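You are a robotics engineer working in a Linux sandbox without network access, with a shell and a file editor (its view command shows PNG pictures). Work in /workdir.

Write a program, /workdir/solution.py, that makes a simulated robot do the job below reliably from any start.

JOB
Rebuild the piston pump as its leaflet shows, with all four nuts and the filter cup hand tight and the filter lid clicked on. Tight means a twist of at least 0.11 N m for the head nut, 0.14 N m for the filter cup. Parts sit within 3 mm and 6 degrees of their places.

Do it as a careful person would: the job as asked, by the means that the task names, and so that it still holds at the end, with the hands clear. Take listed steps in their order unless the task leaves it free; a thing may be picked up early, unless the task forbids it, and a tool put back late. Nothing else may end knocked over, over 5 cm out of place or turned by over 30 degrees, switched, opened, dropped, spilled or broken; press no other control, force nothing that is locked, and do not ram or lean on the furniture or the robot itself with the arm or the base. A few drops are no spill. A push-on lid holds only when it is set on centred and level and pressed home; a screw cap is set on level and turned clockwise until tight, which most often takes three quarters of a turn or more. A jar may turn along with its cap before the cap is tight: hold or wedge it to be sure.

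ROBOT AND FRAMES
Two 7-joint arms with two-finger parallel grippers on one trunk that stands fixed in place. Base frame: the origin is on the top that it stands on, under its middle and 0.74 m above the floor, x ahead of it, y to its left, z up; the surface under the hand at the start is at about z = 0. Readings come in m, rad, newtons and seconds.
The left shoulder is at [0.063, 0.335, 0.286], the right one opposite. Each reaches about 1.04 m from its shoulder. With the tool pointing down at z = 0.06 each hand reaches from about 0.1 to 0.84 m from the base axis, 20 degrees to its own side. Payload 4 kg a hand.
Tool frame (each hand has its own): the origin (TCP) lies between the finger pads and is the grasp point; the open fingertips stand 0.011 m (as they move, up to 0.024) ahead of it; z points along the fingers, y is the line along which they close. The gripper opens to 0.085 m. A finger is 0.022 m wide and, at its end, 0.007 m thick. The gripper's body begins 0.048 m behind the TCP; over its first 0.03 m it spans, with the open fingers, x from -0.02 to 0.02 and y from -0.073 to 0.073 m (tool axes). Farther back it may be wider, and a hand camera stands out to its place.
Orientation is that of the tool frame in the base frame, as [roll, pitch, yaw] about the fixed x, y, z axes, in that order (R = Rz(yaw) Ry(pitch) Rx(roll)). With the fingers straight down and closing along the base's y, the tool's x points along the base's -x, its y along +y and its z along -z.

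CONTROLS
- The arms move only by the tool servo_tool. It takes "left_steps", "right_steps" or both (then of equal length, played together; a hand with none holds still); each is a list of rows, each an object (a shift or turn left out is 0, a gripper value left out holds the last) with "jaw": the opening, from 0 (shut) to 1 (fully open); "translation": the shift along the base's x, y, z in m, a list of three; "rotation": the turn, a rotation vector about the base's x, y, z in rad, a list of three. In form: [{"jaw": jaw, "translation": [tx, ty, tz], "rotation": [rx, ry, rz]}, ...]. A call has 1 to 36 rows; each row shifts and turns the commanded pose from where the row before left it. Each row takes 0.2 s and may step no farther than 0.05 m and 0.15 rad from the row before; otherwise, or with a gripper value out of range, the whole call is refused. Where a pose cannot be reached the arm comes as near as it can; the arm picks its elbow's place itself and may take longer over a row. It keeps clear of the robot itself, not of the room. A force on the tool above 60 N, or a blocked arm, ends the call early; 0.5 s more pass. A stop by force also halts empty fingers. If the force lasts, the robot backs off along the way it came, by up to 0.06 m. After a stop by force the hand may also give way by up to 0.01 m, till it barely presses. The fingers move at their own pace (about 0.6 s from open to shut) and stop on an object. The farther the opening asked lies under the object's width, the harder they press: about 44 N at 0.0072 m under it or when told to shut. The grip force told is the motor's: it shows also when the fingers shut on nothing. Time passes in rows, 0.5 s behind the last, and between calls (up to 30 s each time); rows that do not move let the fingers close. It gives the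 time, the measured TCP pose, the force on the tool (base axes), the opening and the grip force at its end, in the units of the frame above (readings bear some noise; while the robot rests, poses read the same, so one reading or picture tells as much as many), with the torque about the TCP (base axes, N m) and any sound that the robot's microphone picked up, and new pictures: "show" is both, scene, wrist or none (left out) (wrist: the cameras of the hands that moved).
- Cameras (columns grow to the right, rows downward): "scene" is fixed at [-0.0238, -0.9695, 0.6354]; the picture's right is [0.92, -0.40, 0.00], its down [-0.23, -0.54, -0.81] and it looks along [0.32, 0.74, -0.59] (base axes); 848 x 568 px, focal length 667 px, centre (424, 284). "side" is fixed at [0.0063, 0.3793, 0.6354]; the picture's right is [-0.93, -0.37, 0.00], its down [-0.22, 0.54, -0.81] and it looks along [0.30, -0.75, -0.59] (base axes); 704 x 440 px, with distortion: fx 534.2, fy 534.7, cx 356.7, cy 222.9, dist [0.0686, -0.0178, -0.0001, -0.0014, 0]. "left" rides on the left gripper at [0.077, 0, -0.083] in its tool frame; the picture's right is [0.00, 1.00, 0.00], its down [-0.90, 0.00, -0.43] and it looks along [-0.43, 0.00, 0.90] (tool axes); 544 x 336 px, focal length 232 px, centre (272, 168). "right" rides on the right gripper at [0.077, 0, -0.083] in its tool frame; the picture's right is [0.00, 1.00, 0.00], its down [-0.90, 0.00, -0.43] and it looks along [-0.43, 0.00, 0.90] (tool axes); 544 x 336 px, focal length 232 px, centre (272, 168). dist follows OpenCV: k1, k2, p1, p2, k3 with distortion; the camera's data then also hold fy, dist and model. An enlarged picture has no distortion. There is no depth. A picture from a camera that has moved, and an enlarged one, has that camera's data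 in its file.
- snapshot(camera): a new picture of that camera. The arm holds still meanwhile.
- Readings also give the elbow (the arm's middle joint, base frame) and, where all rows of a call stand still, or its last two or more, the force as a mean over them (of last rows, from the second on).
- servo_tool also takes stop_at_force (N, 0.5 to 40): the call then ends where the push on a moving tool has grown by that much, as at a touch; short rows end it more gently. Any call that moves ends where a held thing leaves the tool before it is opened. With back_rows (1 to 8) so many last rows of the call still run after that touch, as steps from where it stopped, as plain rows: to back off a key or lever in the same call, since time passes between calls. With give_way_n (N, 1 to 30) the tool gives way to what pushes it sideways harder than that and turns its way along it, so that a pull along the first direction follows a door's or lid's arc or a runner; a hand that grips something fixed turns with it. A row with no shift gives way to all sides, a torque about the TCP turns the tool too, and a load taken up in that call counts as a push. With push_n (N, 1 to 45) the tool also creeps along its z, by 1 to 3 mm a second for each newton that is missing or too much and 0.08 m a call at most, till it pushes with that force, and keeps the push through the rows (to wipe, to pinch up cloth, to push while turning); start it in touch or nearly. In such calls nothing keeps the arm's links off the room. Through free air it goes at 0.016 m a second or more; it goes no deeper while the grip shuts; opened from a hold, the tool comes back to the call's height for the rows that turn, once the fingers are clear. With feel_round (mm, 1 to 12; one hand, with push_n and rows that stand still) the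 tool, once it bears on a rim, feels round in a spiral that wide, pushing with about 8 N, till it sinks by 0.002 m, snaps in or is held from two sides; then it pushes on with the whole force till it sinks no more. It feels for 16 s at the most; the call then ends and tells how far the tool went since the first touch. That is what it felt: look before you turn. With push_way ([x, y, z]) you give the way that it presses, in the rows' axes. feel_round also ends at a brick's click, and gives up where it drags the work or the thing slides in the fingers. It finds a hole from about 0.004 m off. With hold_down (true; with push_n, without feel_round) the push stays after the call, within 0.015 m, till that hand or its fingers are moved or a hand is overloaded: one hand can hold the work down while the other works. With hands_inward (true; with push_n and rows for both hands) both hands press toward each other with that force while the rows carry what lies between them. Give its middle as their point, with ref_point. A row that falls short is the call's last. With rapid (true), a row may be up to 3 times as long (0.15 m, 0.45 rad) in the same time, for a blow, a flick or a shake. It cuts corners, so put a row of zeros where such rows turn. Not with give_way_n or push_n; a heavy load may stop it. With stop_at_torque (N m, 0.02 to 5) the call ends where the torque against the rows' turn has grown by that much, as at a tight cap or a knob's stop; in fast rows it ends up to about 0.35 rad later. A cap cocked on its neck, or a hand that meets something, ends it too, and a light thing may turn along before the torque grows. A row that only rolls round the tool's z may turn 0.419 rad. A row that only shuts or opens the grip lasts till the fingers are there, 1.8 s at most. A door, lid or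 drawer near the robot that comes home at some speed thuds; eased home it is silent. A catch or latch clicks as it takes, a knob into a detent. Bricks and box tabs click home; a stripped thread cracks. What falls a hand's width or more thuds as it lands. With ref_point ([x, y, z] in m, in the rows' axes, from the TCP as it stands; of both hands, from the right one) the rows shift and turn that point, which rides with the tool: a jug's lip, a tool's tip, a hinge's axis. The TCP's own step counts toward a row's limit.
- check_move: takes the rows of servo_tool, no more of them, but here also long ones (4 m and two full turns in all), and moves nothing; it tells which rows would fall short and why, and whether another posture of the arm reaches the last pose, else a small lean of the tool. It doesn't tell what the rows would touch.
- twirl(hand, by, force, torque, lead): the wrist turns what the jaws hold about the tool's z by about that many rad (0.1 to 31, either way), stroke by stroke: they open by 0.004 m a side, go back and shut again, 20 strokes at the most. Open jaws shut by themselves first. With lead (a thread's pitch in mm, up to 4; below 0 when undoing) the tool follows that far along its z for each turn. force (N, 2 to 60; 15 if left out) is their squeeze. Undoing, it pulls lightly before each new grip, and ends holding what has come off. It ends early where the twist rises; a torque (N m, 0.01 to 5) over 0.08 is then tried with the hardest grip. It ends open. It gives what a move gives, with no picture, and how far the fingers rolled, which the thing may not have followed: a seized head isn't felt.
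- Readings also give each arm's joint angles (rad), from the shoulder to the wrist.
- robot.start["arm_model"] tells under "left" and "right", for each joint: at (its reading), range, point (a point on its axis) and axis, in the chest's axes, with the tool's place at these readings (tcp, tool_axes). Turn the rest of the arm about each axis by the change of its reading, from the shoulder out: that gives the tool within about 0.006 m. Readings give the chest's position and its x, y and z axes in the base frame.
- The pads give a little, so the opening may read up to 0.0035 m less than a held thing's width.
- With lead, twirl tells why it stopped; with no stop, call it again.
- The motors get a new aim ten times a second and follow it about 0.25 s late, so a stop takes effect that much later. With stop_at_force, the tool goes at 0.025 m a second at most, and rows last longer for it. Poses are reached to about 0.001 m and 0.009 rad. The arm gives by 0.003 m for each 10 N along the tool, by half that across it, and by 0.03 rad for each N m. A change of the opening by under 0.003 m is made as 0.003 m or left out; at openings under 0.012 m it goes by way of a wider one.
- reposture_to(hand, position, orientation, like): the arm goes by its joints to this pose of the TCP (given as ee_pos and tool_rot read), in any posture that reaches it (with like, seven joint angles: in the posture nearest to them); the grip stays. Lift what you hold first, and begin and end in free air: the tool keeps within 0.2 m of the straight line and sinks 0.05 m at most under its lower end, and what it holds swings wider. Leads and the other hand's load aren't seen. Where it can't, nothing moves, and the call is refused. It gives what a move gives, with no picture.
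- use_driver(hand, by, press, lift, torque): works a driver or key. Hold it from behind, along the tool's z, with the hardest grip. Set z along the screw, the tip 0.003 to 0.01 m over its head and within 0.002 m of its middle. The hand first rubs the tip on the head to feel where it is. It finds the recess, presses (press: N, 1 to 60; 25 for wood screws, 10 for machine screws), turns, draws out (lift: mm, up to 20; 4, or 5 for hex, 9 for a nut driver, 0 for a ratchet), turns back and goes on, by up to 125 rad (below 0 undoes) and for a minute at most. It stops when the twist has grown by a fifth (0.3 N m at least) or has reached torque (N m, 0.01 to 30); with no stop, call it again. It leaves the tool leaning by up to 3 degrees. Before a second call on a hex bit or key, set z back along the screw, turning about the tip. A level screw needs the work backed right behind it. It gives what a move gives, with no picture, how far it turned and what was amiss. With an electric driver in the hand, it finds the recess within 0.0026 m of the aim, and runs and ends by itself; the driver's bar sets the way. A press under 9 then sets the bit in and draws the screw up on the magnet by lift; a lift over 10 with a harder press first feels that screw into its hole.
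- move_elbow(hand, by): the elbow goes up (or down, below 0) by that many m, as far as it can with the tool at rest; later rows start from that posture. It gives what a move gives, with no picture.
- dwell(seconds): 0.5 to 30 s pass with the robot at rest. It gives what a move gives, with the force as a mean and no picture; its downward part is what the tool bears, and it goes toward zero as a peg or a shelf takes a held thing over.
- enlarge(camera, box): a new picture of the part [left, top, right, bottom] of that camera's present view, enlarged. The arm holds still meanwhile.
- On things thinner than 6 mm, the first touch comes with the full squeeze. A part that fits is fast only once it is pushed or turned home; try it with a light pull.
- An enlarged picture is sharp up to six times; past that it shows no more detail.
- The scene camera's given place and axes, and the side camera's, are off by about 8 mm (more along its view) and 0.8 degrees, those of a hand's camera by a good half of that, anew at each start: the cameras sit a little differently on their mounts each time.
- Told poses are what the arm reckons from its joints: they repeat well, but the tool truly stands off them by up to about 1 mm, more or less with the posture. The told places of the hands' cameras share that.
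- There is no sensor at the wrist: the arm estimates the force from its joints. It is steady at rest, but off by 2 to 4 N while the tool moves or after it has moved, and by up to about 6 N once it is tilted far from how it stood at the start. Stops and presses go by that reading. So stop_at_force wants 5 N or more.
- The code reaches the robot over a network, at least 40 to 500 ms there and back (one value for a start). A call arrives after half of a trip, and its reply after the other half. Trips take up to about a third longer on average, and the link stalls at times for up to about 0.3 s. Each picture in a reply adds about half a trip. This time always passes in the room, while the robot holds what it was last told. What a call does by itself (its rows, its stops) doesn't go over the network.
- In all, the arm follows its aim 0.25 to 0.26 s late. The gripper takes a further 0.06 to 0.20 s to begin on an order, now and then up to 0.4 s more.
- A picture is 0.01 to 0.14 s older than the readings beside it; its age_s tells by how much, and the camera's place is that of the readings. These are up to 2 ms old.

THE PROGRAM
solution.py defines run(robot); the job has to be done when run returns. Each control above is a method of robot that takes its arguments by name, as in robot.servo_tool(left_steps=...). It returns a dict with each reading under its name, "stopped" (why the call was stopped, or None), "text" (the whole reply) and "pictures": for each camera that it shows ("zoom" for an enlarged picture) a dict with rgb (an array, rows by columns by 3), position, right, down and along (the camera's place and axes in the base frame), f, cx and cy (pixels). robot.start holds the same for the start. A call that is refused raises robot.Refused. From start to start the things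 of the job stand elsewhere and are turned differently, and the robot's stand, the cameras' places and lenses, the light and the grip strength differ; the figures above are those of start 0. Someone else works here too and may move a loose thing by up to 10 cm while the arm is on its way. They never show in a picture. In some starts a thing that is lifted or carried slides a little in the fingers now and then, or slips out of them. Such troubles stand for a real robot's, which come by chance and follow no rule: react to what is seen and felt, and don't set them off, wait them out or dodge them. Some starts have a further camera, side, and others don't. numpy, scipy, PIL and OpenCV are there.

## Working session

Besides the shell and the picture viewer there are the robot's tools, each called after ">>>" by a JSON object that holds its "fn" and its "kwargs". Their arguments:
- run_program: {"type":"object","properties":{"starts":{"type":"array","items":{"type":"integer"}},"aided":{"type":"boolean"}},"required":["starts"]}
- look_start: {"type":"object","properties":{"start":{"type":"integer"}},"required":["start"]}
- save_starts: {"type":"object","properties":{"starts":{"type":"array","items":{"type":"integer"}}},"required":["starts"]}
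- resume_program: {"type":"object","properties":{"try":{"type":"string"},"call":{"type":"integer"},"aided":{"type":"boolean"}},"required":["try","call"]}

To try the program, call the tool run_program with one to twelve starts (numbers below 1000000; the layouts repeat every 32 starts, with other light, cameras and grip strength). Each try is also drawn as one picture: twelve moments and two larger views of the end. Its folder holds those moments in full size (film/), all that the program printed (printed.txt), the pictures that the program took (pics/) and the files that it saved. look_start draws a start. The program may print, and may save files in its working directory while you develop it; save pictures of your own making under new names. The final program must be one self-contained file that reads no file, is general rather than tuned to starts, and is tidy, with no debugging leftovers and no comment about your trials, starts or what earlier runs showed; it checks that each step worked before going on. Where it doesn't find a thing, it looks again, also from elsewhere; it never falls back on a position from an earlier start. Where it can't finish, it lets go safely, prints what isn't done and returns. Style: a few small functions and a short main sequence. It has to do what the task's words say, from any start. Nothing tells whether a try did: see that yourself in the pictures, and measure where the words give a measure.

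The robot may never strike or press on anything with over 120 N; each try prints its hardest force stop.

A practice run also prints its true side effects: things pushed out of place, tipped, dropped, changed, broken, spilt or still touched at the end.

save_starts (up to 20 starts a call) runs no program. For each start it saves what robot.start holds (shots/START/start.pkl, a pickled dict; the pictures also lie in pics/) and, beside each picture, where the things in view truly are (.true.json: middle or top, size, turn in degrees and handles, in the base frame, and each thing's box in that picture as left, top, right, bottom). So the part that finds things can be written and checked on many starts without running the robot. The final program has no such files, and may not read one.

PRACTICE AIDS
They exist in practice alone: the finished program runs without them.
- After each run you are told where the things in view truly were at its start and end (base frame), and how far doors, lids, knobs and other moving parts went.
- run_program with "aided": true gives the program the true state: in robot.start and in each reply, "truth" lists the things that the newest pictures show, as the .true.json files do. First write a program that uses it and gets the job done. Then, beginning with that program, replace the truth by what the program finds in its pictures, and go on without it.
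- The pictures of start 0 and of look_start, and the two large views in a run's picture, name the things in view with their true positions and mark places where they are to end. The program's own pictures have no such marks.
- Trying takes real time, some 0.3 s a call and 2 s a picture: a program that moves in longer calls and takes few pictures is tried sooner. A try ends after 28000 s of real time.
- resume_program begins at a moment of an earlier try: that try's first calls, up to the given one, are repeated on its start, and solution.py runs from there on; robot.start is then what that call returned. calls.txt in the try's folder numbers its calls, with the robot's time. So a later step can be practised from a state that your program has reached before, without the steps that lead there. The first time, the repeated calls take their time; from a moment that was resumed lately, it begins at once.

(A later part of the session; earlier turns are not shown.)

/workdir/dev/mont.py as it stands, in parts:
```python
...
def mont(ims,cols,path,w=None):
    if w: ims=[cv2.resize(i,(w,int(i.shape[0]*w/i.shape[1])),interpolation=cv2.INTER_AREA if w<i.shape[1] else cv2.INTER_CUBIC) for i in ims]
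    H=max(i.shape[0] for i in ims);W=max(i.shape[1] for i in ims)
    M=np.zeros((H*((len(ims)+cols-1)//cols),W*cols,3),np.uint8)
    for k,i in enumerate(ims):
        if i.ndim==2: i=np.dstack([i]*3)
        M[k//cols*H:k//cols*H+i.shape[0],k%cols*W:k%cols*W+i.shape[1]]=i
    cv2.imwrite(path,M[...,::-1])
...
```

```bash
cd /workdir; cat src/c_fit.py src/e_arm.py
```

```text
# ---------------------------------------------------------------- pictures and model fitting

def sample(image, pixels):
    pixels = np.atleast_3d(pixels.astype(np.float32)).reshape(len(pixels), -1, 2)
    return cv2.remap(image, pixels, None, cv2.INTER_LINEAR, borderMode=cv2.BORDER_REPLICATE)


def contrast(change, level):
    """Relative change of colour. Hue counts most, since grain and shadows hardly alter it."""
    change = change / (level + 20)
    bright = change.mean(-1, keepdims=True)
    return np.sqrt(bright[..., 0] ** 2 + 4 * ((change - bright) ** 2).sum(-1))


class View:
    """A picture of the hand camera, with the camera's pose and the things that may hide others in it."""

    def __init__(self, picture, mount, screens=()):
        self.rgb = picture["rgb"].astype(np.float32)
        self.focal, self.centre = picture["f"], np.array([picture["cx"], picture["cy"]]) - 0.5
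        self.told = pose(np.array(picture["position"]) * 1000)
        self.told[:3, :3] = Rotation.from_matrix(np.c_[picture["right"], picture["down"], picture["along"]]).as_matrix()
        self.camera, self.screens, self.ridge_maps = self.told @ mount, list(screens), {}

    def project(self, points):
        local = apply(inv(self.camera), points)
        return self.focal * local[..., :2] / np.maximum(local[..., 2:], 1) + self.centre

    def lift(self, pixel, height):
        """The point at this height that the pixel shows."""
        ray = self.camera[:3, :3] @ np.r_[(np.array(pixel) - self.centre) / self.focal, 1]
        return self.camera[:3, 3] + ray * (height - self.camera[2, 3]) / ray[2]

    def scale(self, point):
        """Pixels per mm at a point."""
        return self.focal / max(apply(inv(self.camera), point)[2], 1)

    def shows(self, points, margin=3):
        pixels = self.project(points)
        inside = ((pixels > margin) & (pixels < np.array(self.rgb.shape[1::-1]) - margin)).all(-1)
        for shape, where in self.screens:
            inside[inside] = ~shape.hides(apply(inv(where), points[inside]), apply(inv(where), self.camera[:3, 3]))
        return inside

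    def edges(self, shape, where):
        """The shape's visible edge points, their pixels and the edges' normals in the picture."""
        points, along = shape.visible_edges(apply(inv(where), self.camera[:3, 3]))
        points, along = apply(where, points), along @ where[:3, :3].T
        pixels = self.project(points)
        step = self.project(points + along) - pixels
        length = norm(step, axis=1)
        keep = self.shows(points) & (length > 0.25 * self.scale(where[:3, 3]))
        return points[keep], pixels[keep], step[keep, ::-1] * (1, -1) / length[keep, None]

    def ridges(self, blur):
        """Edge strength (0 to 1) across each of eight directions."""
        if blur not in self.ridge_maps:
            soft = cv2.GaussianBlur(self.rgb, None, blur)
            dy, dx = np.gradient(soft * 2.5 * blur, axis=(0, 1))
            strong = np.array([contrast(dx * c + dy * s, soft) for c, s, _ in
                               (heading(k * np.pi / 8).astype(np.float32) for k in range(8))])
            strong = np.maximum(strong - 0.7 * np.roll(strong, 4, 0), 0)
            self.ridge_maps[blur] = strong / (strong + 0.2)
        return self.ridge_maps[blur]

    def match(self, pixels, normals, reach):
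        """How far along each normal the picture's edge lies, and how clear it is (0 to 1)."""
        steps = np.arange(-int(reach) - 3, int(reach) + 4)
        line = pixels[:, None] + steps[:, None] * normals[:, None]
        aside = normals[:, None, ::-1] * (1, -1)
        colours = sum(sample(self.rgb, line + k * aside) for k in (-1, 0, 1)) / 3
        colours = ndimage.gaussian_filter1d(colours, 0.8, axis=1)
        strength = contrast(1.5 * (colours[:, 2:] - colours[:, :-2]), colours.mean(1, keepdims=True))
        left, mid, right = strength[:, :-2], strength[:, 1:-1], strength[:, 2:]
        shift = steps[2:-2] + 0.5 * (right - left) / np.maximum(2 * mid - left - right, 1e-6)
        clear = np.where((mid >= left) & (mid > right), mid ** 2 / (mid ** 2 + 0.15 ** 2), 0)
        best = np.arange(len(pixels)), (clear / (1 + (shift / reach) ** 2)).argmax(1)
        return np.clip(shift[best], -reach - 2, reach + 2), clear[best]


def search(view, shape, guesses, reach):
    """Slides each guessed pose level by up to reach; gives the one whose edges lie best on the picture's."""
    best = 0, guesses[0]
    for where in guesses:
        middle = apply(where, shape.middle)
        span = reach * view.scale(middle)
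        stride = 1 if span < 14 else 2 if span < 50 else 3
        _, pixels, normals = view.edges(shape, where)
        if len(pixels) < 12:
            continue
        thin = slice(None, None, 1 + len(pixels) // 160)
        ways = np.round(np.arctan2(normals[thin, 1], normals[thin, 0]) * 8 / np.pi).astype(int) % 8
        steps = np.arange(-int(span / stride) - 1, int(span / stride) + 2) * stride
        maps = view.ridges(0.3 + 0.7 * stride)
        columns, rows = (np.clip(np.round(pixels[thin, k]).astype(int)[:, None] + steps, 0, maps.shape[2 - k] - 1)
                         for k in (0, 1))
        scores = maps[ways[:, None, None], rows[:, :, None], columns[:, None, :]].mean(0)
        row, column = np.unravel_index(scores.argmax(), scores.shape)
        if scores.max() > best[0]:
            pixel = view.project(middle) + (steps[column], steps[row])
            best = scores.max(), moved(where, view.lift(pixel, middle[2]) - middle)
    return best[1]


def edge_equations(view, shape, where, reach):
    """Weighted rows that tie a small shift and turn of the shape to the edges found, and how well these agree."""
    points, pixels, normals = view.edges(shape, where)
    if len(points) < 12:
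        return np.zeros((0, 3)), np.zeros((0, 3)), np.zeros(0), 0.0
    shift, clear = view.match(pixels, normals, reach)
    local = apply(inv(view.camera), points)
    slope = np.c_[normals, -(normals * local[:, :2]).sum(1) / local[:, 2]] * view.focal / local[:, 2:]
    weight = np.sqrt(clear / (1 + (shift / (0.4 * reach)) ** 2))
    agreement = np.mean(clear * np.exp(-(shift / max(1.2, 0.25 * view.scale(where[:3, 3]))) ** 2))
    return points, slope @ view.camera[:3, :3].T * weight[:, None], shift * weight, agreement


FLAT, LEVEL, FREE = (1, 1, 0, 0, 0, 1), (1, 1, 1, 0, 0, 1), (1, 1, 1, 1, 1, 1)


def refine(views, shape, where, freedom=LEVEL, reaches=(6, 4, 3, 2, 2, 2)):
    """Fits the pose (its free shifts and turns, in base axes) to the edges. Gives it and their agreement."""
    for reach in reaches:
        middle = apply(where, shape.middle)
        points, slopes, shifts, agreements = zip(*(edge_equations(view, shape, where, reach) for view in views))
        points, slopes, shifts = np.vstack(points), np.vstack(slopes), np.concatenate(shifts)
        rows = np.c_[slopes, np.cross(points - middle, slopes) / shape.radius] * freedom
        step = np.linalg.solve(rows.T @ rows + 0.5 * np.eye(6), rows.T @ shifts)
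        where = pose(middle + step[:3], step[3:] / shape.radius) @ pose(-middle) @ where
    return where, np.mean(agreements)


def fit_mount(views, shape, where):
    """Fits how the camera sits on the hand together with the pose of a shape that stands on the bench."""
    mount = np.eye(4)
    for reach in (16, 12, 9, 6, 5, 4, 3, 3, 2, 2, 2):
        rows, shifts, agreements = [], [], []
        for view in views:
            view.camera = view.told @ mount
            points, slopes, shift, agreement = edge_equations(view, shape, where, reach)
            seen, seen_slopes = apply(inv(view.camera), points), slopes @ view.camera[:3, :3]
            rows.append(np.c_[np.c_[slopes, np.cross(points - where[:3, 3], slopes) / 100] * FLAT,
                              -seen_slopes, -np.cross(seen, seen_slopes) / 100])
            shifts.append(shift), agreements.append(agreement)
        rows, shifts = np.vstack(rows), np.concatenate(shifts)
        step = np.linalg.solve(rows.T @ rows + 0.5 * np.eye(12), rows.T @ shifts)
        where, mount = moved(where, step[:3], step[3:6] / 100), mount @ pose(step[6:9], step[9:] / 100)
    return mount, where, np.mean(agreements)


# ---------------------------------------------------------------- the arm

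OPEN, WRIST = 85, 309.5
CAMERA = pose((76.8, 0, -82.6), (0, -0.445, 0)) @ pose(turn=(0, 0, np.pi / 2))
PICTURE = np.array([544, 336])


class Trouble(Exception):
    """A step did not work."""


def hand_pose(at, yaw, lean=0.0):
    """Fingers down, the camera on the side that yaw points to, and the fingers leant towards that side."""
    return pose(at, (0, 0, yaw)) @ pose(turn=(np.pi, 0, 0)) @ pose(turn=(0, lean, 0))


def yaw_of(tool):
    return np.arctan2(tool[0, 1], -tool[1, 1])


def fingertip(width):
    """How far ahead of the TCP the fingertips stand at this opening."""
    return 24 - 13 * (max(width, 0) / OPEN) ** 2.6


def fingers(width):
    tip = fingertip(width)
    return Shape([(slab(23, 9, y=side * (width / 2 + 4)), tip - 40, tip + 0.5) for side in (1, -1)]
                 + [(slab(40, 50, y=side * (width / 2 + 22)), -70, tip - 38) for side in (1, -1)])


class Arm:
    def __init__(self, robot, side):
        self.robot, self.side, self.reading = robot, side, robot.start
        joints = np.array(robot.start["arm_model"][side]["point"]) + robot.start["chest position"]
        self.shoulder = np.r_[joints[0, :2], joints[1, 2]] * 1000
        self.mount = np.eye(4)

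    def call(self, control, **arguments):
        self.reading = getattr(self.robot, control)(**arguments)
        return self.reading

    @property
    def tool(self):
        turn = Rotation.from_euler("xyz", self.reading[self.side + "_tool_rot"]).as_rotvec()
        return pose(np.array(self.reading[self.side + "_ee_pos"]) * 1000, turn)

    @property
    def width(self):
        return self.reading[self.side + "_gripper_width"] * 1000

    def rows(self, path):
        return [{"translation": ((b - a)[:3, 3] / 1000).tolist(), "rotation": turn_between(a, b).tolist()}
                for a, b in zip([self.tool] + path, path)]

    def play(self, rows, opening=None, **options):
        """Runs the rows. Tells whether they ran to their end."""
        if opening is not None:
            rows[0]["jaw"] = float(np.clip(opening / OPEN, 0, 1))
        return not any(self.call("servo_tool", **{self.side + "_steps": rows[k:k + 36]}, **options)["stopped"]
                       for k in range(0, len(rows), 36))

    def shift(self, by, turn=(0, 0, 0), step=30, **options):
        count = int(max(norm(by) / step, norm(turn) / 0.12)) + 1
        return self.play([{"translation": (np.array(by) / 1000 / count).tolist(),
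                           "rotation": (np.array(turn) / count).tolist()} for _ in range(count)], **options)

    def glide(self, goal, start=None, **options):
        start = self.tool if start is None else start
        return self.shift((goal - start)[:3, 3], turn_between(start, goal), **options)

    def grip(self, opening):
        self.play([{}, {}], opening)

    def polar(self, tool):
        """The wrist's distance and bearing from the shoulder, the TCP's height, the hand's roll and its lean."""
        out = apply(tool, (0, 0, -WRIST)) - self.shoulder
        return np.array([norm(out[:2]), bearing(out), tool[2, 3], wrap(yaw_of(tool) - bearing(out)),
                         np.arctan2(tool[2, 0], -tool[2, 2])])

    def from_polar(self, radius, way, height, roll, lean):
        tool = hand_pose((0, 0, height), way + roll, lean)
        tool[:2, 3] = (self.shoulder + radius * heading(way) + WRIST * tool[:3, 2])[:2]
        return tool

    def arc(self, stations):
        """Poses a row apart through these polar stations. Such a path swings round the arm's own base."""
        path = []
        for a, b in zip(stations, stations[1:]):
            radius, way, height, _, lean = np.abs(b - a)
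            length = np.hypot(np.hypot(radius, way * max(a[0], b[0])), height) + WRIST * (lean + way * max(
                abs(np.sin(a[4])), abs(np.sin(b[4]))))
            count = int(np.ceil(max(length / 46, (abs((b - a)[[1, 3]].sum()) + lean) / 0.14) - 0.02))
            path += [self.from_polar(*(a + (b - a) * (k + 1) / count)) for k in range(count)]
        return path

    def picture(self, box):
        """Enlarges this box of the hand camera's view, at most six times."""
        half = np.clip((np.array(box[2:]) - box[:2]) / 2, PICTURE / 12, PICTURE / 2)
        middle = np.clip((np.array(box[2:]) + box[:2]) / 2, half, PICTURE - half)
        reply = self.robot.enlarge(camera=self.side, box=np.r_[middle - half, middle + half].round().astype(int).tolist())
        view = View(reply["pictures"]["zoom"], self.mount)
        view.tool = view.told @ inv(CAMERA)
        view.screens.append((fingers(self.width), view.tool))
        return view

    def close_up(self, shape, where, margin):
        corners = apply(inv(self.tool @ CAMERA @ self.mount) @ where, np.vstack(shape.corners))
        lens = self.robot.start["pictures"][self.side]
        scale = lens["f"] / np.maximum(corners[:, 2:], 20)
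        pixels = corners[:, :2] * scale + (lens["cx"], lens["cy"])
        return self.picture(np.r_[(pixels - margin * scale).min(0), (pixels + margin * scale).max(0)])
```

```bash
cd /workdir; cat dev/t1.py dev/t1main.py dev/mont.py; cat dev/e3.py
```

```text
import pickle,time
np.set_printoptions(suppress=True,precision=2,linewidth=220)
SHOTS=[];LOGF=open('log.txt','w')
def log(*a): LOGF.write(' '.join(str(x) for x in a)+'\n'); LOGF.flush()
class Spy:
    def __init__(s,r): s.r=r; s.start=r.start; s.Refused=r.Refused; s.n=0
    def __getattr__(s,n):
        def f(**k):
            r=getattr(s.r,n)(**k); s.n+=1
            if n=='enlarge': SHOTS.append(r['pictures']['zoom'])
            elif 'clock' in r:
                o={a:b for a,b in k.items() if 'steps' not in a}
                extra=[l for l in r['text'].split('\n') if not l.startswith(('left','right_','chest','clock','right joints'))]
                log('  #%d'%s.n,r['clock'],n,len(k.get('right_steps',[])),o,np.array(r['right_ee_pos'])*1e3,'F',r['right_wrist_force'],'M',r['right_moment'],'w',r['right_gripper_width'],r['right_grasp_force'],extra)
            return r
        return f
NV=[0]
def show(v,items,name):
    im=v.rgb.astype(np.uint8).copy()
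    for shape,where in items:
        for p in v.edges(shape,where)[1]: cv2.circle(im,tuple((p*16).round().astype(int).tolist()),12,(0,255,0),-1,cv2.LINE_AA,4)
    NV[0]+=1; cv2.putText(im,'%d %s'%(NV[0],name),(4,14),0,0.5,(255,255,0)); cv2.imwrite('v%03d.jpg'%NV[0],im[...,::-1])
def go(arm,goal,h=230,opening=None):
    a,b=arm.polar(arm.tool),arm.polar(goal); h=max(h,b[2]); a2,b2=a.copy(),b.copy(); a2[2]=max(h,a[2]);b2[2]=h
    arm.play(arm.rows(arm.arc([a,a2,b2,b])),opening)
def desc(w): return '%s yaw %.1f tilt %s'%(w[:3,3],np.degrees(bearing(w[:,0])),np.degrees(w[:2,2]))
def look(arm,kind,guess,reach,freedom=LEVEL,screens=(),shape=None,name=''):
    shape=shape or kind.shape
    v=arm.close_up(shape,guess,reach+3); v.screens+=screens
    g=[moved(guess,turn=(0,0,a)) for a in (np.arange(-3,3)*np.pi/18 if kind is NUT and name=='bench' else [0])]
    w,sc=refine([v],shape,search(v,shape,g,reach),freedom)
    show(v,[(shape,w)],kind.name+' '+name); log('look',NV[0],kind.name,name,desc(w),'moved',(w-guess)[:3,3],'score %.2f'%sc)
    return w,v
def setup(robot):
    arm,left=Arm(robot,'right'),Arm(robot,'left')
    a=left.polar(left.tool); b=a.copy(); b[0]-=40; b[2]=390; c=np.array([400,0.9,400,a[3],0]); left.play(left.rows(left.arc([a,b,c])))
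    T=robot.start['truth']; t=[t for t in T if t['name']=='pump crankcase'][0]
    pump=pose((t['centre'][0]*1e3-8,t['centre'][1]*1e3,0),(0,0,-np.pi/2)); az=bearing(pump[:3,3]-arm.shoulder); V=[]
    for roll,off,z in ((-2.1,0,250),(0,-120,300),(2.1,0,250)):
        go(arm,hand_pose(pump[:3,3]+off*heading(az)+z*UP,az+roll),300 if not V else 250); V.append(arm.close_up(CRANKCASE.shape,pump,10))
    arm.mount,pump,sc=fit_mount(V,CRANKCASE.shape,pump); log('mount',arm.mount[:3,3],turn_between(np.eye(4),arm.mount)*1e3,desc(pump),sc)
    return arm,pump
def pick(arm,kind,t):
    w=pose(np.r_[t['centre'][:2],t['foot_top_z'][0]]*1e3,(0,0,np.radians(t['yaw']))); az=bearing(w[:3,3]-arm.shoulder)
    def grasp(w):
        if kind.period:
            ys=bearing(w[:,0])+np.arange(6)*kind.period; y=ys[np.argmin(np.abs(wrap(ys-az-(1.5 if w[0,3]>430 else 0))))]
        else: y=az+(-1.7 if w[0,3]>430 else 0)
        return hand_pose(w[:3,3]+(kind.tips+fingertip(kind.width))*UP,y)
    go(arm,moved(grasp(w),60*UP),opening=kind.width+12)
    w,v=look(arm,kind,w,6,name='bench'); g=grasp(w)
    arm.glide(moved(g,25*UP),v.tool); arm.shift(-25*UP,step=5,stop_at_force=8); arm.grip(kind.width-8)
    held=inv(g)@w; arm.shift(40*UP,step=15); return held
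def place(arm,kind,held,pump,seat,entry,yaw,stack):
    """seat: pose in pump frame; entry: height above the seat where it first touches"""
    if kind.period==np.pi:
        yaw=min((bearing(pump[:,0])+k*np.pi for k in (0,1)),key=lambda y:abs(wrap(y-bearing(pump[:3,3]-arm.shoulder))))
    def goal(pump,held,up):
        g=hand_pose((0,0,0),yaw)
        if kind.period==np.pi:
            e=(bearing(pump[:,0])-bearing((g@held)[:,0])+np.pi/2)%np.pi-np.pi/2; g=moved(g,turn=(0,0,e))
        return moved(g,apply(pump,seat)+up*UP-(g@held)[:3,3])
    up=max(entry+8,150-seat[2])
    g=goal(pump,held,up); go(arm,moved(g,-60*g[:3,0]),250)
    v=arm.close_up(Shape([(DECK,stack.high[2]-84,stack.high[2])]),pump,10); v.screens.append((kind.shape,v.tool@held))
    p2,sc=refine([v],stack,pump,LEVEL); show(v,[(stack,p2)],'pump'); log('pump',desc(p2),(p2-pump)[:3,3],sc); pump=p2
    arm.glide(goal(pump,held,entry+4),v.tool) if up<entry+10 else (arm.glide(goal(pump,held,up),v.tool),arm.glide(goal(pump,held,entry+4)))
    for k in range(3):
        w,v=look(arm,kind,arm.tool@held,5,FREE,name='held'); held=inv(v.tool)@w; log('  held',held[:3,3],np.degrees(held[:2,2]))
        g=goal(pump,held,entry+4); e=(g-v.tool)[:3,3]; log('  err',e,np.degrees(turn_between(v.tool,g)))
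        if norm(e[:2])<0.35: break
        arm.glide(g,v.tool)
    log('  seat z for tool',goal(pump,held,0)[2,3],'entry',goal(pump,held,entry)[2,3])
    return held
def stack_of(items):
    so=list(CRANKCASE.shape.solids);ma=list(CRANKCASE.shape.marks)
    for k,at in items:
        so+=[(o+at[:2],a+at[2],b+at[2]) for o,a,b in k.shape.solids]; ma+=[(o+at[:2],z+at[2],f) for o,z,f in k.shape.marks]
    return Shape(so,ma)
def tr(T,kind,arm): return sorted([t for t in T if t['name']==kind.name],key=lambda t:-norm(np.array(t['centre'][:2])*1e3-arm.shoulder[:2]))
def run(robot):
    robot=Spy(robot); T=robot.start['truth']; arm,pump=setup(robot); items=[]
    try:
      for kind,i,seat,entry,stop in ((CYLINDER,0,(0,0,50),84,0),(PISTON,0,(0,0,26),68,18),(PLATE,0,(0,0,94),40,0),(VALVE,0,(11.5,0,98.5),3.5,0),(VALVE,1,(-11.5,0,98.5),3.5,0),(HEAD,0,(0,0,102),32,0)):
        held=pick(arm,kind,tr(T,kind,arm)[i])
        yaw=np.pi/2
        held=place(arm,kind,held,pump,np.array(seat),entry,yaw,stack_of(items))
        if kind is PISTON: arm.shift(-(4+36)*UP,step=5,stop_at_force=8); arm.shift(-(entry-36-stop)*UP,step=1.5,stop_at_force=8)
        else:
            ok=arm.shift(-min(entry+7,10)*UP,step=1,stop_at_force=8)
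            if ok and entry>10: ok=arm.shift(-(entry-10)*UP,step=5,stop_at_force=10) and arm.shift(-8*UP,step=1,stop_at_force=8)
        w,v=look(arm,kind,arm.tool@held,3,name='down')
        arm.grip(kind.width+8); arm.shift(70*UP)
        w,v=look(arm,kind,pump@pose(seat),5,name='after'); log('IN PUMP',desc(inv(pump)@w))
        if kind is not PISTON: items.append((kind,np.array(seat)))
      pickle.dump((arm.mount,pump,T),open('state.pkl','wb'))
    finally: pickle.dump(SHOTS,open('shots.pkl','wb'))
import sys,pickle,numpy as np,cv2
def mont(ims,cols,path,w=None):
    if w: ims=[cv2.resize(i,(w,int(i.shape[0]*w/i.shape[1])),interpolation=cv2.INTER_AREA if w<i.shape[1] else cv2.INTER_CUBIC) for i in ims]
    H=max(i.shape[0] for i in ims);W=max(i.shape[1] for i in ims)
    M=np.zeros((H*((len(ims)+cols-1)//cols),W*cols,3),np.uint8)
    for k,i in enumerate(ims):
        if i.ndim==2: i=np.dstack([i]*3)
        M[k//cols*H:k//cols*H+i.shape[0],k%cols*W:k%cols*W+i.shape[1]]=i
    cv2.imwrite(path,M[...,::-1])
if __name__=='__main__':
    S=pickle.load(open(sys.argv[1],'rb'))
    for s in S: print(s['name'],s['rgb'].shape,s['f'])
    mont([s['rgb'] for s in S],int(sys.argv[2]) if len(sys.argv)>2 else 3,'/workdir/pics/m.png')
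SH=np.array([0.06,-0.333])
def polar(x,r,az,z,phi=0.0,tilt=0.0):
    """swing round the shoulder"""
    p,R=x.pose('right'); d=p[:2]-SH; a0=np.arctan2(d[1],d[0]); r0=np.hypot(*d)
    yaw0=np.arctan2(R[0,1],-R[1,1]); t0=np.arcsin(R[2,0]); ph0=(yaw0-a0+np.pi)%(2*np.pi)-np.pi
    A=np.array([r0,a0,p[2],ph0,t0]);B=np.array([r,az,z,phi,tilt])
    n=int(np.ceil(max(abs(az-a0)*max(r,r0)/0.035,abs(r-r0)/0.035,abs(z-p[2])/0.03,(abs(az+phi-a0-ph0)+abs(tilt-t0))/0.14,1)))
    rows=[]
    for k in range(1,n+1):
        c=A+(B-A)*k/n; q=np.array([*(SH+c[0]*np.array([np.cos(c[1]),np.sin(c[1])])),c[2]]); Q=down(c[1]+c[3],c[4])
        rows.append({'translation':(q-p).tolist(),'rotation':Rot.from_matrix(Q@R.T).as_rotvec().tolist()}); p,R=q,Q
    for i in range(0,n,36): r_=x.call('servo_tool',right_steps=rows[i:i+36])
    LOG.append(('polar',np.round(B,2),np.round((x.pose('right')[0]-p)*1e3,1),r_['stopped'],r_['right_joint angles'],r_['clock']))
LOG=[]
def run(robot):
    global print
    print=lambda *a: LOG.append(a)
    x=X(robot); t0=time.time()
    p,R=x.pose('left'); x.go('left',[p[0]-0.06,p[1],0.38]); x.go('left',[0.33,0.62,0.40],down(np.pi-0.9+2*np.pi) if 0 else down(-2.4+0*np.pi) if 0 else down(2.2))
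    p,R=x.pose('right'); x.go('right',[p[0]-0.02,p[1],0.38])
    for r,az,tilt in ((0.30,-95,0),(0.30,-45,0),(0.44,-40,0.15),(0.44,-5,0.25),(0.30,5,0),(0.44,28,0.25),(0.48,50,0.45),(0.48,75,0.3),(0.30,55,0),(0.27,100,0)):
        polar(x,r,np.radians(az),0.40,0,tilt)
        z=robot.enlarge(camera='right',box=[136,25,408,193])['pictures']['zoom']; x.shots.append(dict(z,name='survey',pose=x.pose('right')))
    x.save(); print(time.time()-t0)
    open('log.txt','w').write('\n'.join(' '.join(map(str,l)) for l in LOG))
```

```bash
cd /workdir; ls start0 start0/pics shots/0 shots/0/pics runs/010_start15 runs/010_start15/*/ | head -120; cat shots/0/pics/000_scene.true.json | head -c 3500; cat runs/010_start15/log.txt | cut -c1-230 | head -50
```

```text
runs/010_start15:
calls.txt
film
film.png
log.txt
pics
printed.txt
shots.pkl
solution.py
state.pkl
v001.jpg
v002.jpg
v003.jpg
v004.jpg
v005.jpg
v006.jpg
v007.jpg
v008.jpg
v009.jpg
v010.jpg
v011.jpg
v012.jpg
v013.jpg
v014.jpg
v015.jpg
v016.jpg
v017.jpg
v018.jpg
v019.jpg
v020.jpg
v021.jpg
v022.jpg
v023.jpg
v024.jpg
v025.jpg
v026.jpg
v027.jpg
v028.jpg
v029.jpg
v030.jpg
v031.jpg
v032.jpg
v033.jpg
v034.jpg
v035.jpg
v036.jpg
v037.jpg
v038.jpg
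v039.jpg
v040.jpg
v041.jpg

runs/010_start15/film/:
00_0s.png
01_14s.png
02_34s.png
03_47s.png
04_64s.png
05_76s.png
06_95s.png
07_109s.png
08_129s.png
09_147s.png
10_174s.png
11_184s.png

runs/010_start15/pics/:
000_left.json
000_left.png
000_right.json
000_right.png
000_scene.json
000_scene.png
000_side.json
000_side.png
004_zoom.json
004_zoom.png
007_zoom.json
007_zoom.png
009_zoom.json
009_zoom.png
012_zoom.json
012_zoom.png
019_zoom.json
019_zoom.png
023_zoom.json
023_zoom.png
025_zoom.json
025_zoom.png
027_zoom.json
027_zoom.png
034_zoom.json
034_zoom.png
037_zoom.json
037_zoom.png
040_zoom.json
040_zoom.png
047_zoom.json
047_zoom.png
051_zoom.json
051_zoom.png
053_zoom.json
053_zoom.png
055_zoom.json
055_zoom.png
060_zoom.json
060_zoom.png
064_zoom.json
064_zoom.png
066_zoom.json
066_zoom.png
074_zoom.json
074_zoom.png
077_zoom.json
077_zoom.png
079_zoom.json
079_zoom.png
084_zoom.json
084_zoom.png
088_zoom.json
{"time_s": 0.0, "things": [{"name": "finned cylinder", "centre": [0.248, -0.178, 0.022], "size": [0.078, 0.056, 0.044], "yaw": 32.0, "tilt": 0, "foot_top_z": [0.0, 0.044], "box": [348, 258, 405, 316]}, {"name": "piston", "centre": [0.143, -0.059, 0.033], "size": [0.038, 0.038, 0.066], "yaw": -31.0, "tilt": 0, "foot_top_z": [0.0, 0.066]}, {"name": "valve plate", "centre": [0.384, -0.165, 0.016], "size": [0.078, 0.056, 0.008], "yaw": -79.0, "tilt": 0, "foot_top_z": [0.012, 0.02], "box": [426, 247, 479, 283]}, {"name": "disc valve", "centre": [0.443, -0.265, 0.008], "size": [0.015, 0.015, 0.016], "yaw": 175.0, "tilt": 0, "foot_top_z": [0.0, 0.017], "box": [509, 287, 519, 300]}, {"name": "disc valve", "centre": [0.487, -0.322, 0.008], "size": [0.015, 0.015, 0.016], "yaw": 81.0, "tilt": 0, "foot_top_z": [0.0, 0.017], "box": [552, 300, 563, 313]}, {"name": "cylinder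 head", "centre": [0.284, -0.035, 0.018], "size": [0.078, 0.056, 0.035], "yaw": -168.0, "tilt": 0, "foot_top_z": [0.0, 0.035], "box": [341, 224, 394, 260]}, {"name": "pleated filter", "centre": [0.439, -0.506, 0.013], "size": [0.042, 0.042, 0.026], "yaw": 38.0, "tilt": 0, "foot_top_z": [0.0, 0.026], "box": [588, 375, 624, 413]}, {"name": "head nut", "centre": [0.178, -0.248, 0.008], "size": [0.015, 0.015, 0.016], "yaw": -178.0, "tilt": 0, "foot_top_z": [0.0, 0.016], "box": [344, 324, 355, 339]}, {"name": "head nut", "centre": [0.493, -0.364, 0.008], "size": [0.015, 0.015, 0.016], "yaw": 130.0, "tilt": 0, "foot_top_z": [0.0, 0.016], "box": [571, 315, 583, 329]}, {"name": "head nut", "centre": [0.337, -0.593, 0.019], "size": [0.015, 0.015, 0.016], "yaw": 52.0, "tilt": 0, "foot_top_z": [0.011, 0.027], "box": [571, 458, 586, 477]}, {"name": "head nut", "centre": [0.335, -0.403, 0.008], "size": [0.015, 0.015, 0.016], "yaw": -46.0, "tilt": 0, "foot_top_z": [0.0, 0.016], "box": [490, 361, 502, 377]}, {"name": "filter cup", "centre": [0.193, -0.359, 0.015], "size": [0.05, 0.05, 0.03], "yaw": -153.0, "tilt": 0, "foot_top_z": [0.0, 0.03], "box": [367, 353, 405, 396]}, {"name": "filter lid", "centre": [0.142, -0.544, 0.009], "size": [0.057, 0.057, 0.018], "yaw": 12.0, "tilt": 0, "foot_top_z": [0.0, 0.018], "box": [378, 474, 430, 526]}, {"name": "pegged nut block", "centre": [0.325, -0.523, 0.009], "size": [0.15, 0.104, 0.018], "yaw": -92.0, "tilt": 0, "foot_top_z": [0.0, 0.018], "box": [472, 381, 608, 500]}, {"name": "piston block", "centre": [0.395, -0.043, 0.016], "size": [0.06, 0.06, 0.031], "yaw": -90.0, "tilt": 0, "foot_top_z": [0.0, 0.031], "box": [406, 209, 451, 247]}, {"name": "pressure plate", "centre": [0.405, 0.138, 0.024], "size": [0.103, 0.103, 0.024], "yaw": -104.0, "tilt":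 0, "foot_top_z": [0.012, 0.036], "box": [369, 167, 421, 197]}]}  #1 5.6 servo_tool 0 {} [ 392.6 -515.3  314.9] F [-0.2, 0.3, -0.2] M [-0.05, -0.04, -0.04] w 0.0851 0.0 []
  #2 9.2 servo_tool 15 {} [ 328.9 -105.2  249.5] F [1.5, 0.5, -0.4] M [0.19, -0.14, 0.03] w 0.0851 0.1 []
  #4 13.5 servo_tool 17 {} [ 238.5 -181.7  299.7] F [-0.2, 1.4, -0.2] M [-0.11, -0.2, -0.12] w 0.0851 0.1 []
  #6 17.6 servo_tool 16 {} [ 330.7 -104.9  250.8] F [1.3, 2.0, -0.3] M [-0.29, 0.01, -0.14] w 0.0851 0.0 []
mount [ 1.28 -0.45  4.54] [ 3.07  7.39 -1.77] [ 330.95 -105.81    0.  ] yaw -90.1 tilt [0. 0.] 0.725730479007924
  #8 23.0 servo_tool 22 {} [218.1  22.6 103.1] F [1.8, 1.7, -1.9] M [-0.28, 0.06, 0.14] w 0.0685 0.0 []
look 1 finned cylinder bench [223.41  29.23   0.05] yaw -171.1 tilt [0. 0.] moved [4.41 6.23 0.05] score 0.06
  #10 24.3 servo_tool 2 {} [223.5  29.8  68.7] F [-0.4, 0.6, -1.9] M [-0.23, -0.29, -0.03] w 0.0685 0.1 []
  #11 26.2 servo_tool 6 {'stop_at_force': 8} [222.8  30.3  43.5] F [-0.4, 3.4, -0.2] M [-0.49, -0.36, -0.07] w 0.068 0.0 []
  #12 27.6 servo_tool 2 {} [222.8  30.4  43.7] F [-0.4, 2.9, 0.1] M [-0.42, -0.35, -0.08] w 0.048 0.1 []
  #13 28.8 servo_tool 3 {} [223.   30.1  84.2] F [0.1, 0.5, -2.1] M [0.03, -0.19, 0.23] w 0.0483 0.1 []
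  #14 32.8 servo_tool 17 {} [ 330.5 -166.3  192.5] F [-1.6, 1.0, 0.4] M [-0.09, -0.39, -0.14] w 0.048 0.0 []
pump [ 331.22 -105.97    0.33] yaw -90.1 tilt [0. 0.] [ 0.27 -0.16  0.33] 0.6655654261500822
  #16 34.3 servo_tool 3 {} [ 330.5 -104.6  194. ] F [0.7, 1.0, -0.3] M [-0.03, -0.23, -0.24] w 0.048 0.0 []
  #17 35.1 servo_tool 1 {} [ 331.3 -106.6  182.1] F [0.9, 0.3, -0.8] M [0.15, -0.22, -0.03] w 0.048 0.1 []
look 3 finned cylinder held [ 336.34 -113.15  138.62] yaw -89.9 tilt [-0.08  0.2 ] moved [ 5.28 -6.63  0.12] score 0.18
  held [-5.69  4.61 43.45] [ 0.28 -0.37]
  err [-5.31  7.26 -0.32] [-0.08 -0.29 -0.24]
  #19 36.3 servo_tool 1 {} [326.5 -98.6 181.3] F [0.5, 0.0, -1.2] M [-0.03, -0.03, -0.07] w 0.048 0.1 []
look 4 finned cylinder held [ 331.05 -111.    138.68] yaw -89.9 tilt [-0.33  1.81] moved [ 0.13 -6.76  0.85] score 0.25
  held [-11.47   4.39  42.57] [ 1.9  -0.57]
  err [ 0.04  5.11 -0.38] [-0.09 -0.23 -0.22]
  #21 37.4 servo_tool 1 {} [326.4 -94.2 181.3] F [1.7, 1.6, -1.4] M [-0.12, -0.19, 0.27] w 0.048 0.0 []
look 5 finned cylinder held [ 331.29 -107.82  138.17] yaw -90.2 tilt [-0.59  2.48] moved [ 0.5  -2.01 -0.61] score 0.25
  held [-12.84   4.58  43.17] [ 2.33 -0.43]
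  err [0.07 1.74 0.21] [0.15 0.2  0.08]
  #23 38.5 servo_tool 1 {} [326.3 -91.8 181.2] F [1.9, -0.6, -0.3] M [0.17, 0.03, 0.2] w 0.048 0.1 []
  seat z for tool 93.50599404441552 entry 177.50599404441553
  #24 41.3 servo_tool 11 {'stop_at_force': 8} [326.3 -92.1 171.6] F [-2.5, 1.9, -3.6] M [-0.26, -0.63, -0.1] w 0.048 0.2 []
  #25 45.0 servo_tool 15 {'stop_at_force': 10} [326.5 -92.5  97.9] F [-1.1, 1.4, -1.3] M [-0.25, -0.52, -0.08] w 0.048 0.0 []
  #26 47.3 servo_tool 9 {'stop_at_force': 8} [326.8 -92.1  94. ] F [0.0, 0.6, -0.9] M [-0.12, -0.42, 0.05] w 0.048 0.0 ["stopped in row 9 (right hand): the force on the tool changed by as much as was asked; the commanded pose now 
look 6 finned cylinder down [ 331.58 -107.43   51.49] yaw -90.0 tilt [-0.5   1.93] moved [ 0.35 -2.72  0.75] score 0.10
  #28 48.8 servo_tool 2 {} [326.8 -92.1  94.1] F [1.1, 0.7, -1.0] M [-0.1, -0.21, -0.03] w 0.064 0.0 []
  #29 50.0 servo_tool 3 {} [325.9 -92.1 164.7] F [1.0, 0.9, -2.7] M [0.0, -0.2, 0.02] w 0.064 0.0 []
look 7 finned cylinder after [ 326.05 -109.42   48.96] yaw -90.8 tilt [0. 0.] moved [-4.9  -3.61 -1.04] score 0.12
IN PUMP [ 3.62 -4.9  48.96] yaw -0.7 tilt [0. 0.]
  #31 53.2 servo_tool 11 {} [219.8 119.1 134.1] F [-1.2, 3.9, -1.1] M [-0.44, -0.54, -0.08] w 0.0499 0.0 []
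look 8 piston bench [220.3  116.48  -1.5 ] yaw 97.9 tilt [0. 0.] moved [ 1.3  -2.52 -1.5 ] score 0.51
  #33 54.5 servo_tool 2 {} [219.7 117.8  98.3] F [-0.5, 0.3, -2.1] M [0.0, -0.37, -0.03] w 0.0499 0.0 []
  #34 56.3 servo_tool 6 {'stop_at_force': 8} [219.3 117.6  73.2] F [-0.6, 2.2, 0.4] M [-0.3, -0.25, -0.01] w 0.0499 0.1 []
  #35 58.2 servo_tool 2 {} [219.3 117.4  73.1] F [-0.9, 2.3, 0.4] M [-0.32, -0.27, 0.01] w 0.0376 31.9 []
  #36 59.4 servo_tool 3 {} [220.3 117.  113.7] F [1.2, 1.5, -2.8] M [-0.22, -0.05, -0.07] w 0.0376 32.1 []
  #37 62.6 servo_tool 12 {} [ 330.3 -166.3  223.2] F [2.0, 0.5, -1.7] M [-0.13, 0.21, 0.02] w 0.0376 32.2 []
pump [ 331.41 -105.76   -0.05] yaw -90.1 tilt [0. 0.] [ 0.46  0.05 -0.05] 0.48661126509023145
  #39 64.1 servo_tool 3 {} [ 330.7 -104.   224.9] F [-0.3, 2.8, -1.9] M [-0.47, -0.32, 0.01] w 0.0376 31.4 []
  #40 65.1 servo_tool 2 {} [ 331.3 -106.9  171.9] F [1.2, 0.3, 0.5] M [0.2, -0.08, 0.03] w 0.0376 32.4 []
look 10 piston held [ 332.83 -106.     98.32] yaw 116.7 tilt [-0.21 -1.07] moved [1.5  1.34 0.81] score 0.65
  held [ 1.73  0.38 73.58] [-1.45 -0.02]
  err [-1.18 -0.25 -0.37] [0.38 0.18 0.33]
  #42 66.2 servo_tool 1 {} [ 330.9 -106.5  171.9] F [0.0, 0.7, -1.3] M [0.17, -0.26, 0.06] w 0.0376 32.5 []
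```

View /workdir/start0/pics/000_scene.png

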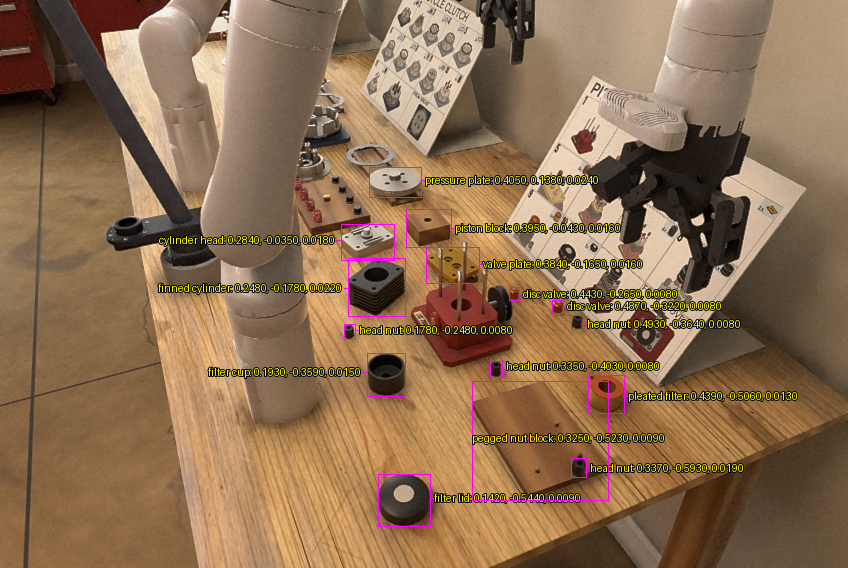

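```bash
cd /workdir; python - <<'E'
import sys; sys.path.insert(0,'dev')
from mont import *
ims=[cv2.imread('runs/010_start15/v%03d.jpg'%i)[...,::-1] for i in (1,8,10,13,15,17,21,23,27,34,37,41)]
mont(ims,3,'pics/m.png')
E
tail -42 runs/010_start15/log.txt | cut -c1-260
```

```text
  #106 151.9 servo_tool 1 {} [332.6 -92.3 134.1] F [-0.4, 2.5, -2.4] M [-0.24, -0.04, 0.03] w 0.0147 20.5 []
look 32 disc valve held [333.19 -93.75 104.69] yaw 66.8 tilt [-0.05  0.4 ] moved [ 0.21 -0.76  0.03] score 0.83
  held [-0.67  0.46 29.32] [ 0.46 -0.26]
  err [-1.72 -0.48  0.09] [-0.06 -0.21 -0.11]
  #108 153.1 servo_tool 1 {} [329.8 -93.3 135. ] F [-1.4, 2.6, -2.4] M [-0.35, -0.18, -0.08] w 0.0147 20.4 []
  seat z for tool 126.6078273163232 entry 130.1078273163232
  #109 155.9 servo_tool 11 {'stop_at_force': 8} [330.1 -92.8 124.6] F [2.5, 0.3, -1.9] M [0.05, 0.2, -0.02] w 0.0147 20.6 []
look 33 disc valve down [331.07 -94.57  94.7 ] yaw 66.1 tilt [0.06 0.46] moved [ 0.67 -1.1  -0.57] score 0.74
  #111 157.6 servo_tool 2 {} [330.1 -92.9 124.8] F [1.5, 0.7, -0.8] M [-0.08, -0.01, -0.09] w 0.0227 0.0 []
  #112 158.8 servo_tool 3 {} [330.1 -94.1 195.1] F [0.2, 3.0, -0.4] M [-0.37, -0.23, 0.02] w 0.0227 0.0 []
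look 34 disc valve after [332.25 -93.98  94.49] yaw -84.0 tilt [0. 0.] moved [ 1.29  0.33 -4.01] score 0.76
IN PUMP [-11.83   1.29  94.49] yaw 6.0 tilt [0. 0.]
  #114 161.6 servo_tool 9 {} [ 183.7 -104.9   82.9] F [-1.6, -0.4, -0.9] M [0.12, -0.49, -0.06] w 0.0688 0.0 []
look 35 cylinder head bench [ 184.89 -106.49   -0.12] yaw -101.3 tilt [0. 0.] moved [ 0.89 -0.49 -0.12] score 0.74
  #116 162.9 servo_tool 2 {} [ 185.4 -106.    49.1] F [-1.5, 0.2, 0.1] M [0.04, -0.5, 0.1] w 0.0688 0.1 []
  #117 164.7 servo_tool 6 {'stop_at_force': 8} [ 185.1 -105.5   23.5] F [0.6, 2.0, -1.1] M [-0.31, -0.16, 0.02] w 0.0688 0.1 []
  #118 166.6 servo_tool 2 {} [ 185.2 -105.8   23.7] F [0.2, 2.3, -1.1] M [-0.42, -0.14, 0.14] w 0.056 32.3 []
  #119 167.8 servo_tool 3 {} [ 184.7 -106.3   63.6] F [-0.5, 1.9, -3.9] M [-0.29, -0.41, 0.09] w 0.056 32.9 []
  #120 170.7 servo_tool 11 {} [ 331.8 -166.5  173.6] F [-0.3, 1.2, -3.5] M [-0.13, -0.3, 0.0] w 0.056 32.4 []
pump [ 331.41 -105.52   -3.43] yaw -89.9 tilt [0. 0.] [ 0.45  0.28 -3.43] 0.49549347363714297
  #122 172.2 servo_tool 3 {} [ 329.6 -103.8  170.3] F [0.0, 1.0, -2.3] M [-0.11, -0.28, -0.01] w 0.056 32.3 []
  #123 173.0 servo_tool 1 {} [ 332.2 -105.4  158.1] F [0.5, 2.3, -1.8] M [-0.25, -0.3, 0.05] w 0.056 32.6 []
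look 37 cylinder head held [ 332.96 -105.9   134.56] yaw -89.7 tilt [-0.15  0.05] moved [ 0.79 -0.5   0.07] score 0.74
  held [-0.03  0.41 23.59] [ 0.01 -0.22]
  err [-1.58  0.36  0.01] [ 0.04 -0.07 -0.19]
  #125 174.1 servo_tool 1 {} [ 331.1 -104.8  158.7] F [0.9, 2.4, -1.9] M [-0.35, -0.2, 0.04] w 0.056 32.8 []
look 38 cylinder head held [ 331.93 -105.71  134.87] yaw -89.7 tilt [-0.15 -0.  ] moved [ 0.44 -0.88 -0.24] score 0.75
  held [-0.04  0.4  23.61] [ 0.02 -0.19]
  err [-0.54  0.19 -0.3 ] [-0.02 -0.04 -0.2 ]
  #127 175.2 servo_tool 1 {} [ 329.7 -105.4  158.1] F [1.3, 1.5, -4.3] M [-0.03, -0.08, 0.04] w 0.056 32.3 []
look 39 cylinder head held [ 330.7  -106.09  134.42] yaw -89.7 tilt [-0.11  0.03] moved [ 0.65 -0.64 -0.07] score 0.75
  held [-0.05  0.39 23.61] [ 0.01 -0.16]
  err [0.68 0.55 0.15] [ 0.02 -0.05 -0.18]
  #129 176.3 servo_tool 1 {} [ 330.3 -104.2  158.4] F [0.4, 1.4, -5.2] M [-0.03, -0.18, 0.17] w 0.056 33.1 []
  seat z for tool 122.18197380102642 entry 154.18197380102643
  #130 179.2 servo_tool 11 {'stop_at_force': 8} [ 330.6 -104.4  148.8] F [0.5, 0.6, -2.4] M [-0.05, -0.18, -0.03] w 0.056 32.8 []
  #131 180.6 servo_tool 5 {'stop_at_force': 10} [ 330.8 -104.8  142.4] F [0.9, 0.3, -4.7] M [0.06, -0.03, 0.11] w 0.056 32.9 ["stopped in row 4 (right hand): the force on the tool changed by as much as was asked; the commanded pose now lies on the row's line, 
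look 40 cylinder head down [ 331.89 -105.89  118.3 ] yaw -90.3 tilt [-0.19  0.13] moved [ 0.68 -1.   -0.49] score 0.43
  #133 182.1 servo_tool 2 {} [ 330.8 -104.7  142.8] F [1.4, 0.7, -2.3] M [0.03, 0.1, 0.09] w 0.0643 0.1 []
  #134 183.3 servo_tool 3 {} [ 330.5 -105.1  212.5] F [1.9, 2.4, -1.7] M [-0.29, 0.05, -0.1] w 0.0643 0.1 []
look 41 cylinder head after [ 331.67 -105.39   97.96] yaw -90.3 tilt [0. 0.] moved [ 0.71  0.42 -4.04] score 0.69
IN PUMP [-0.42  0.71 97.96] yaw -0.3 tilt [0. 0.]
```

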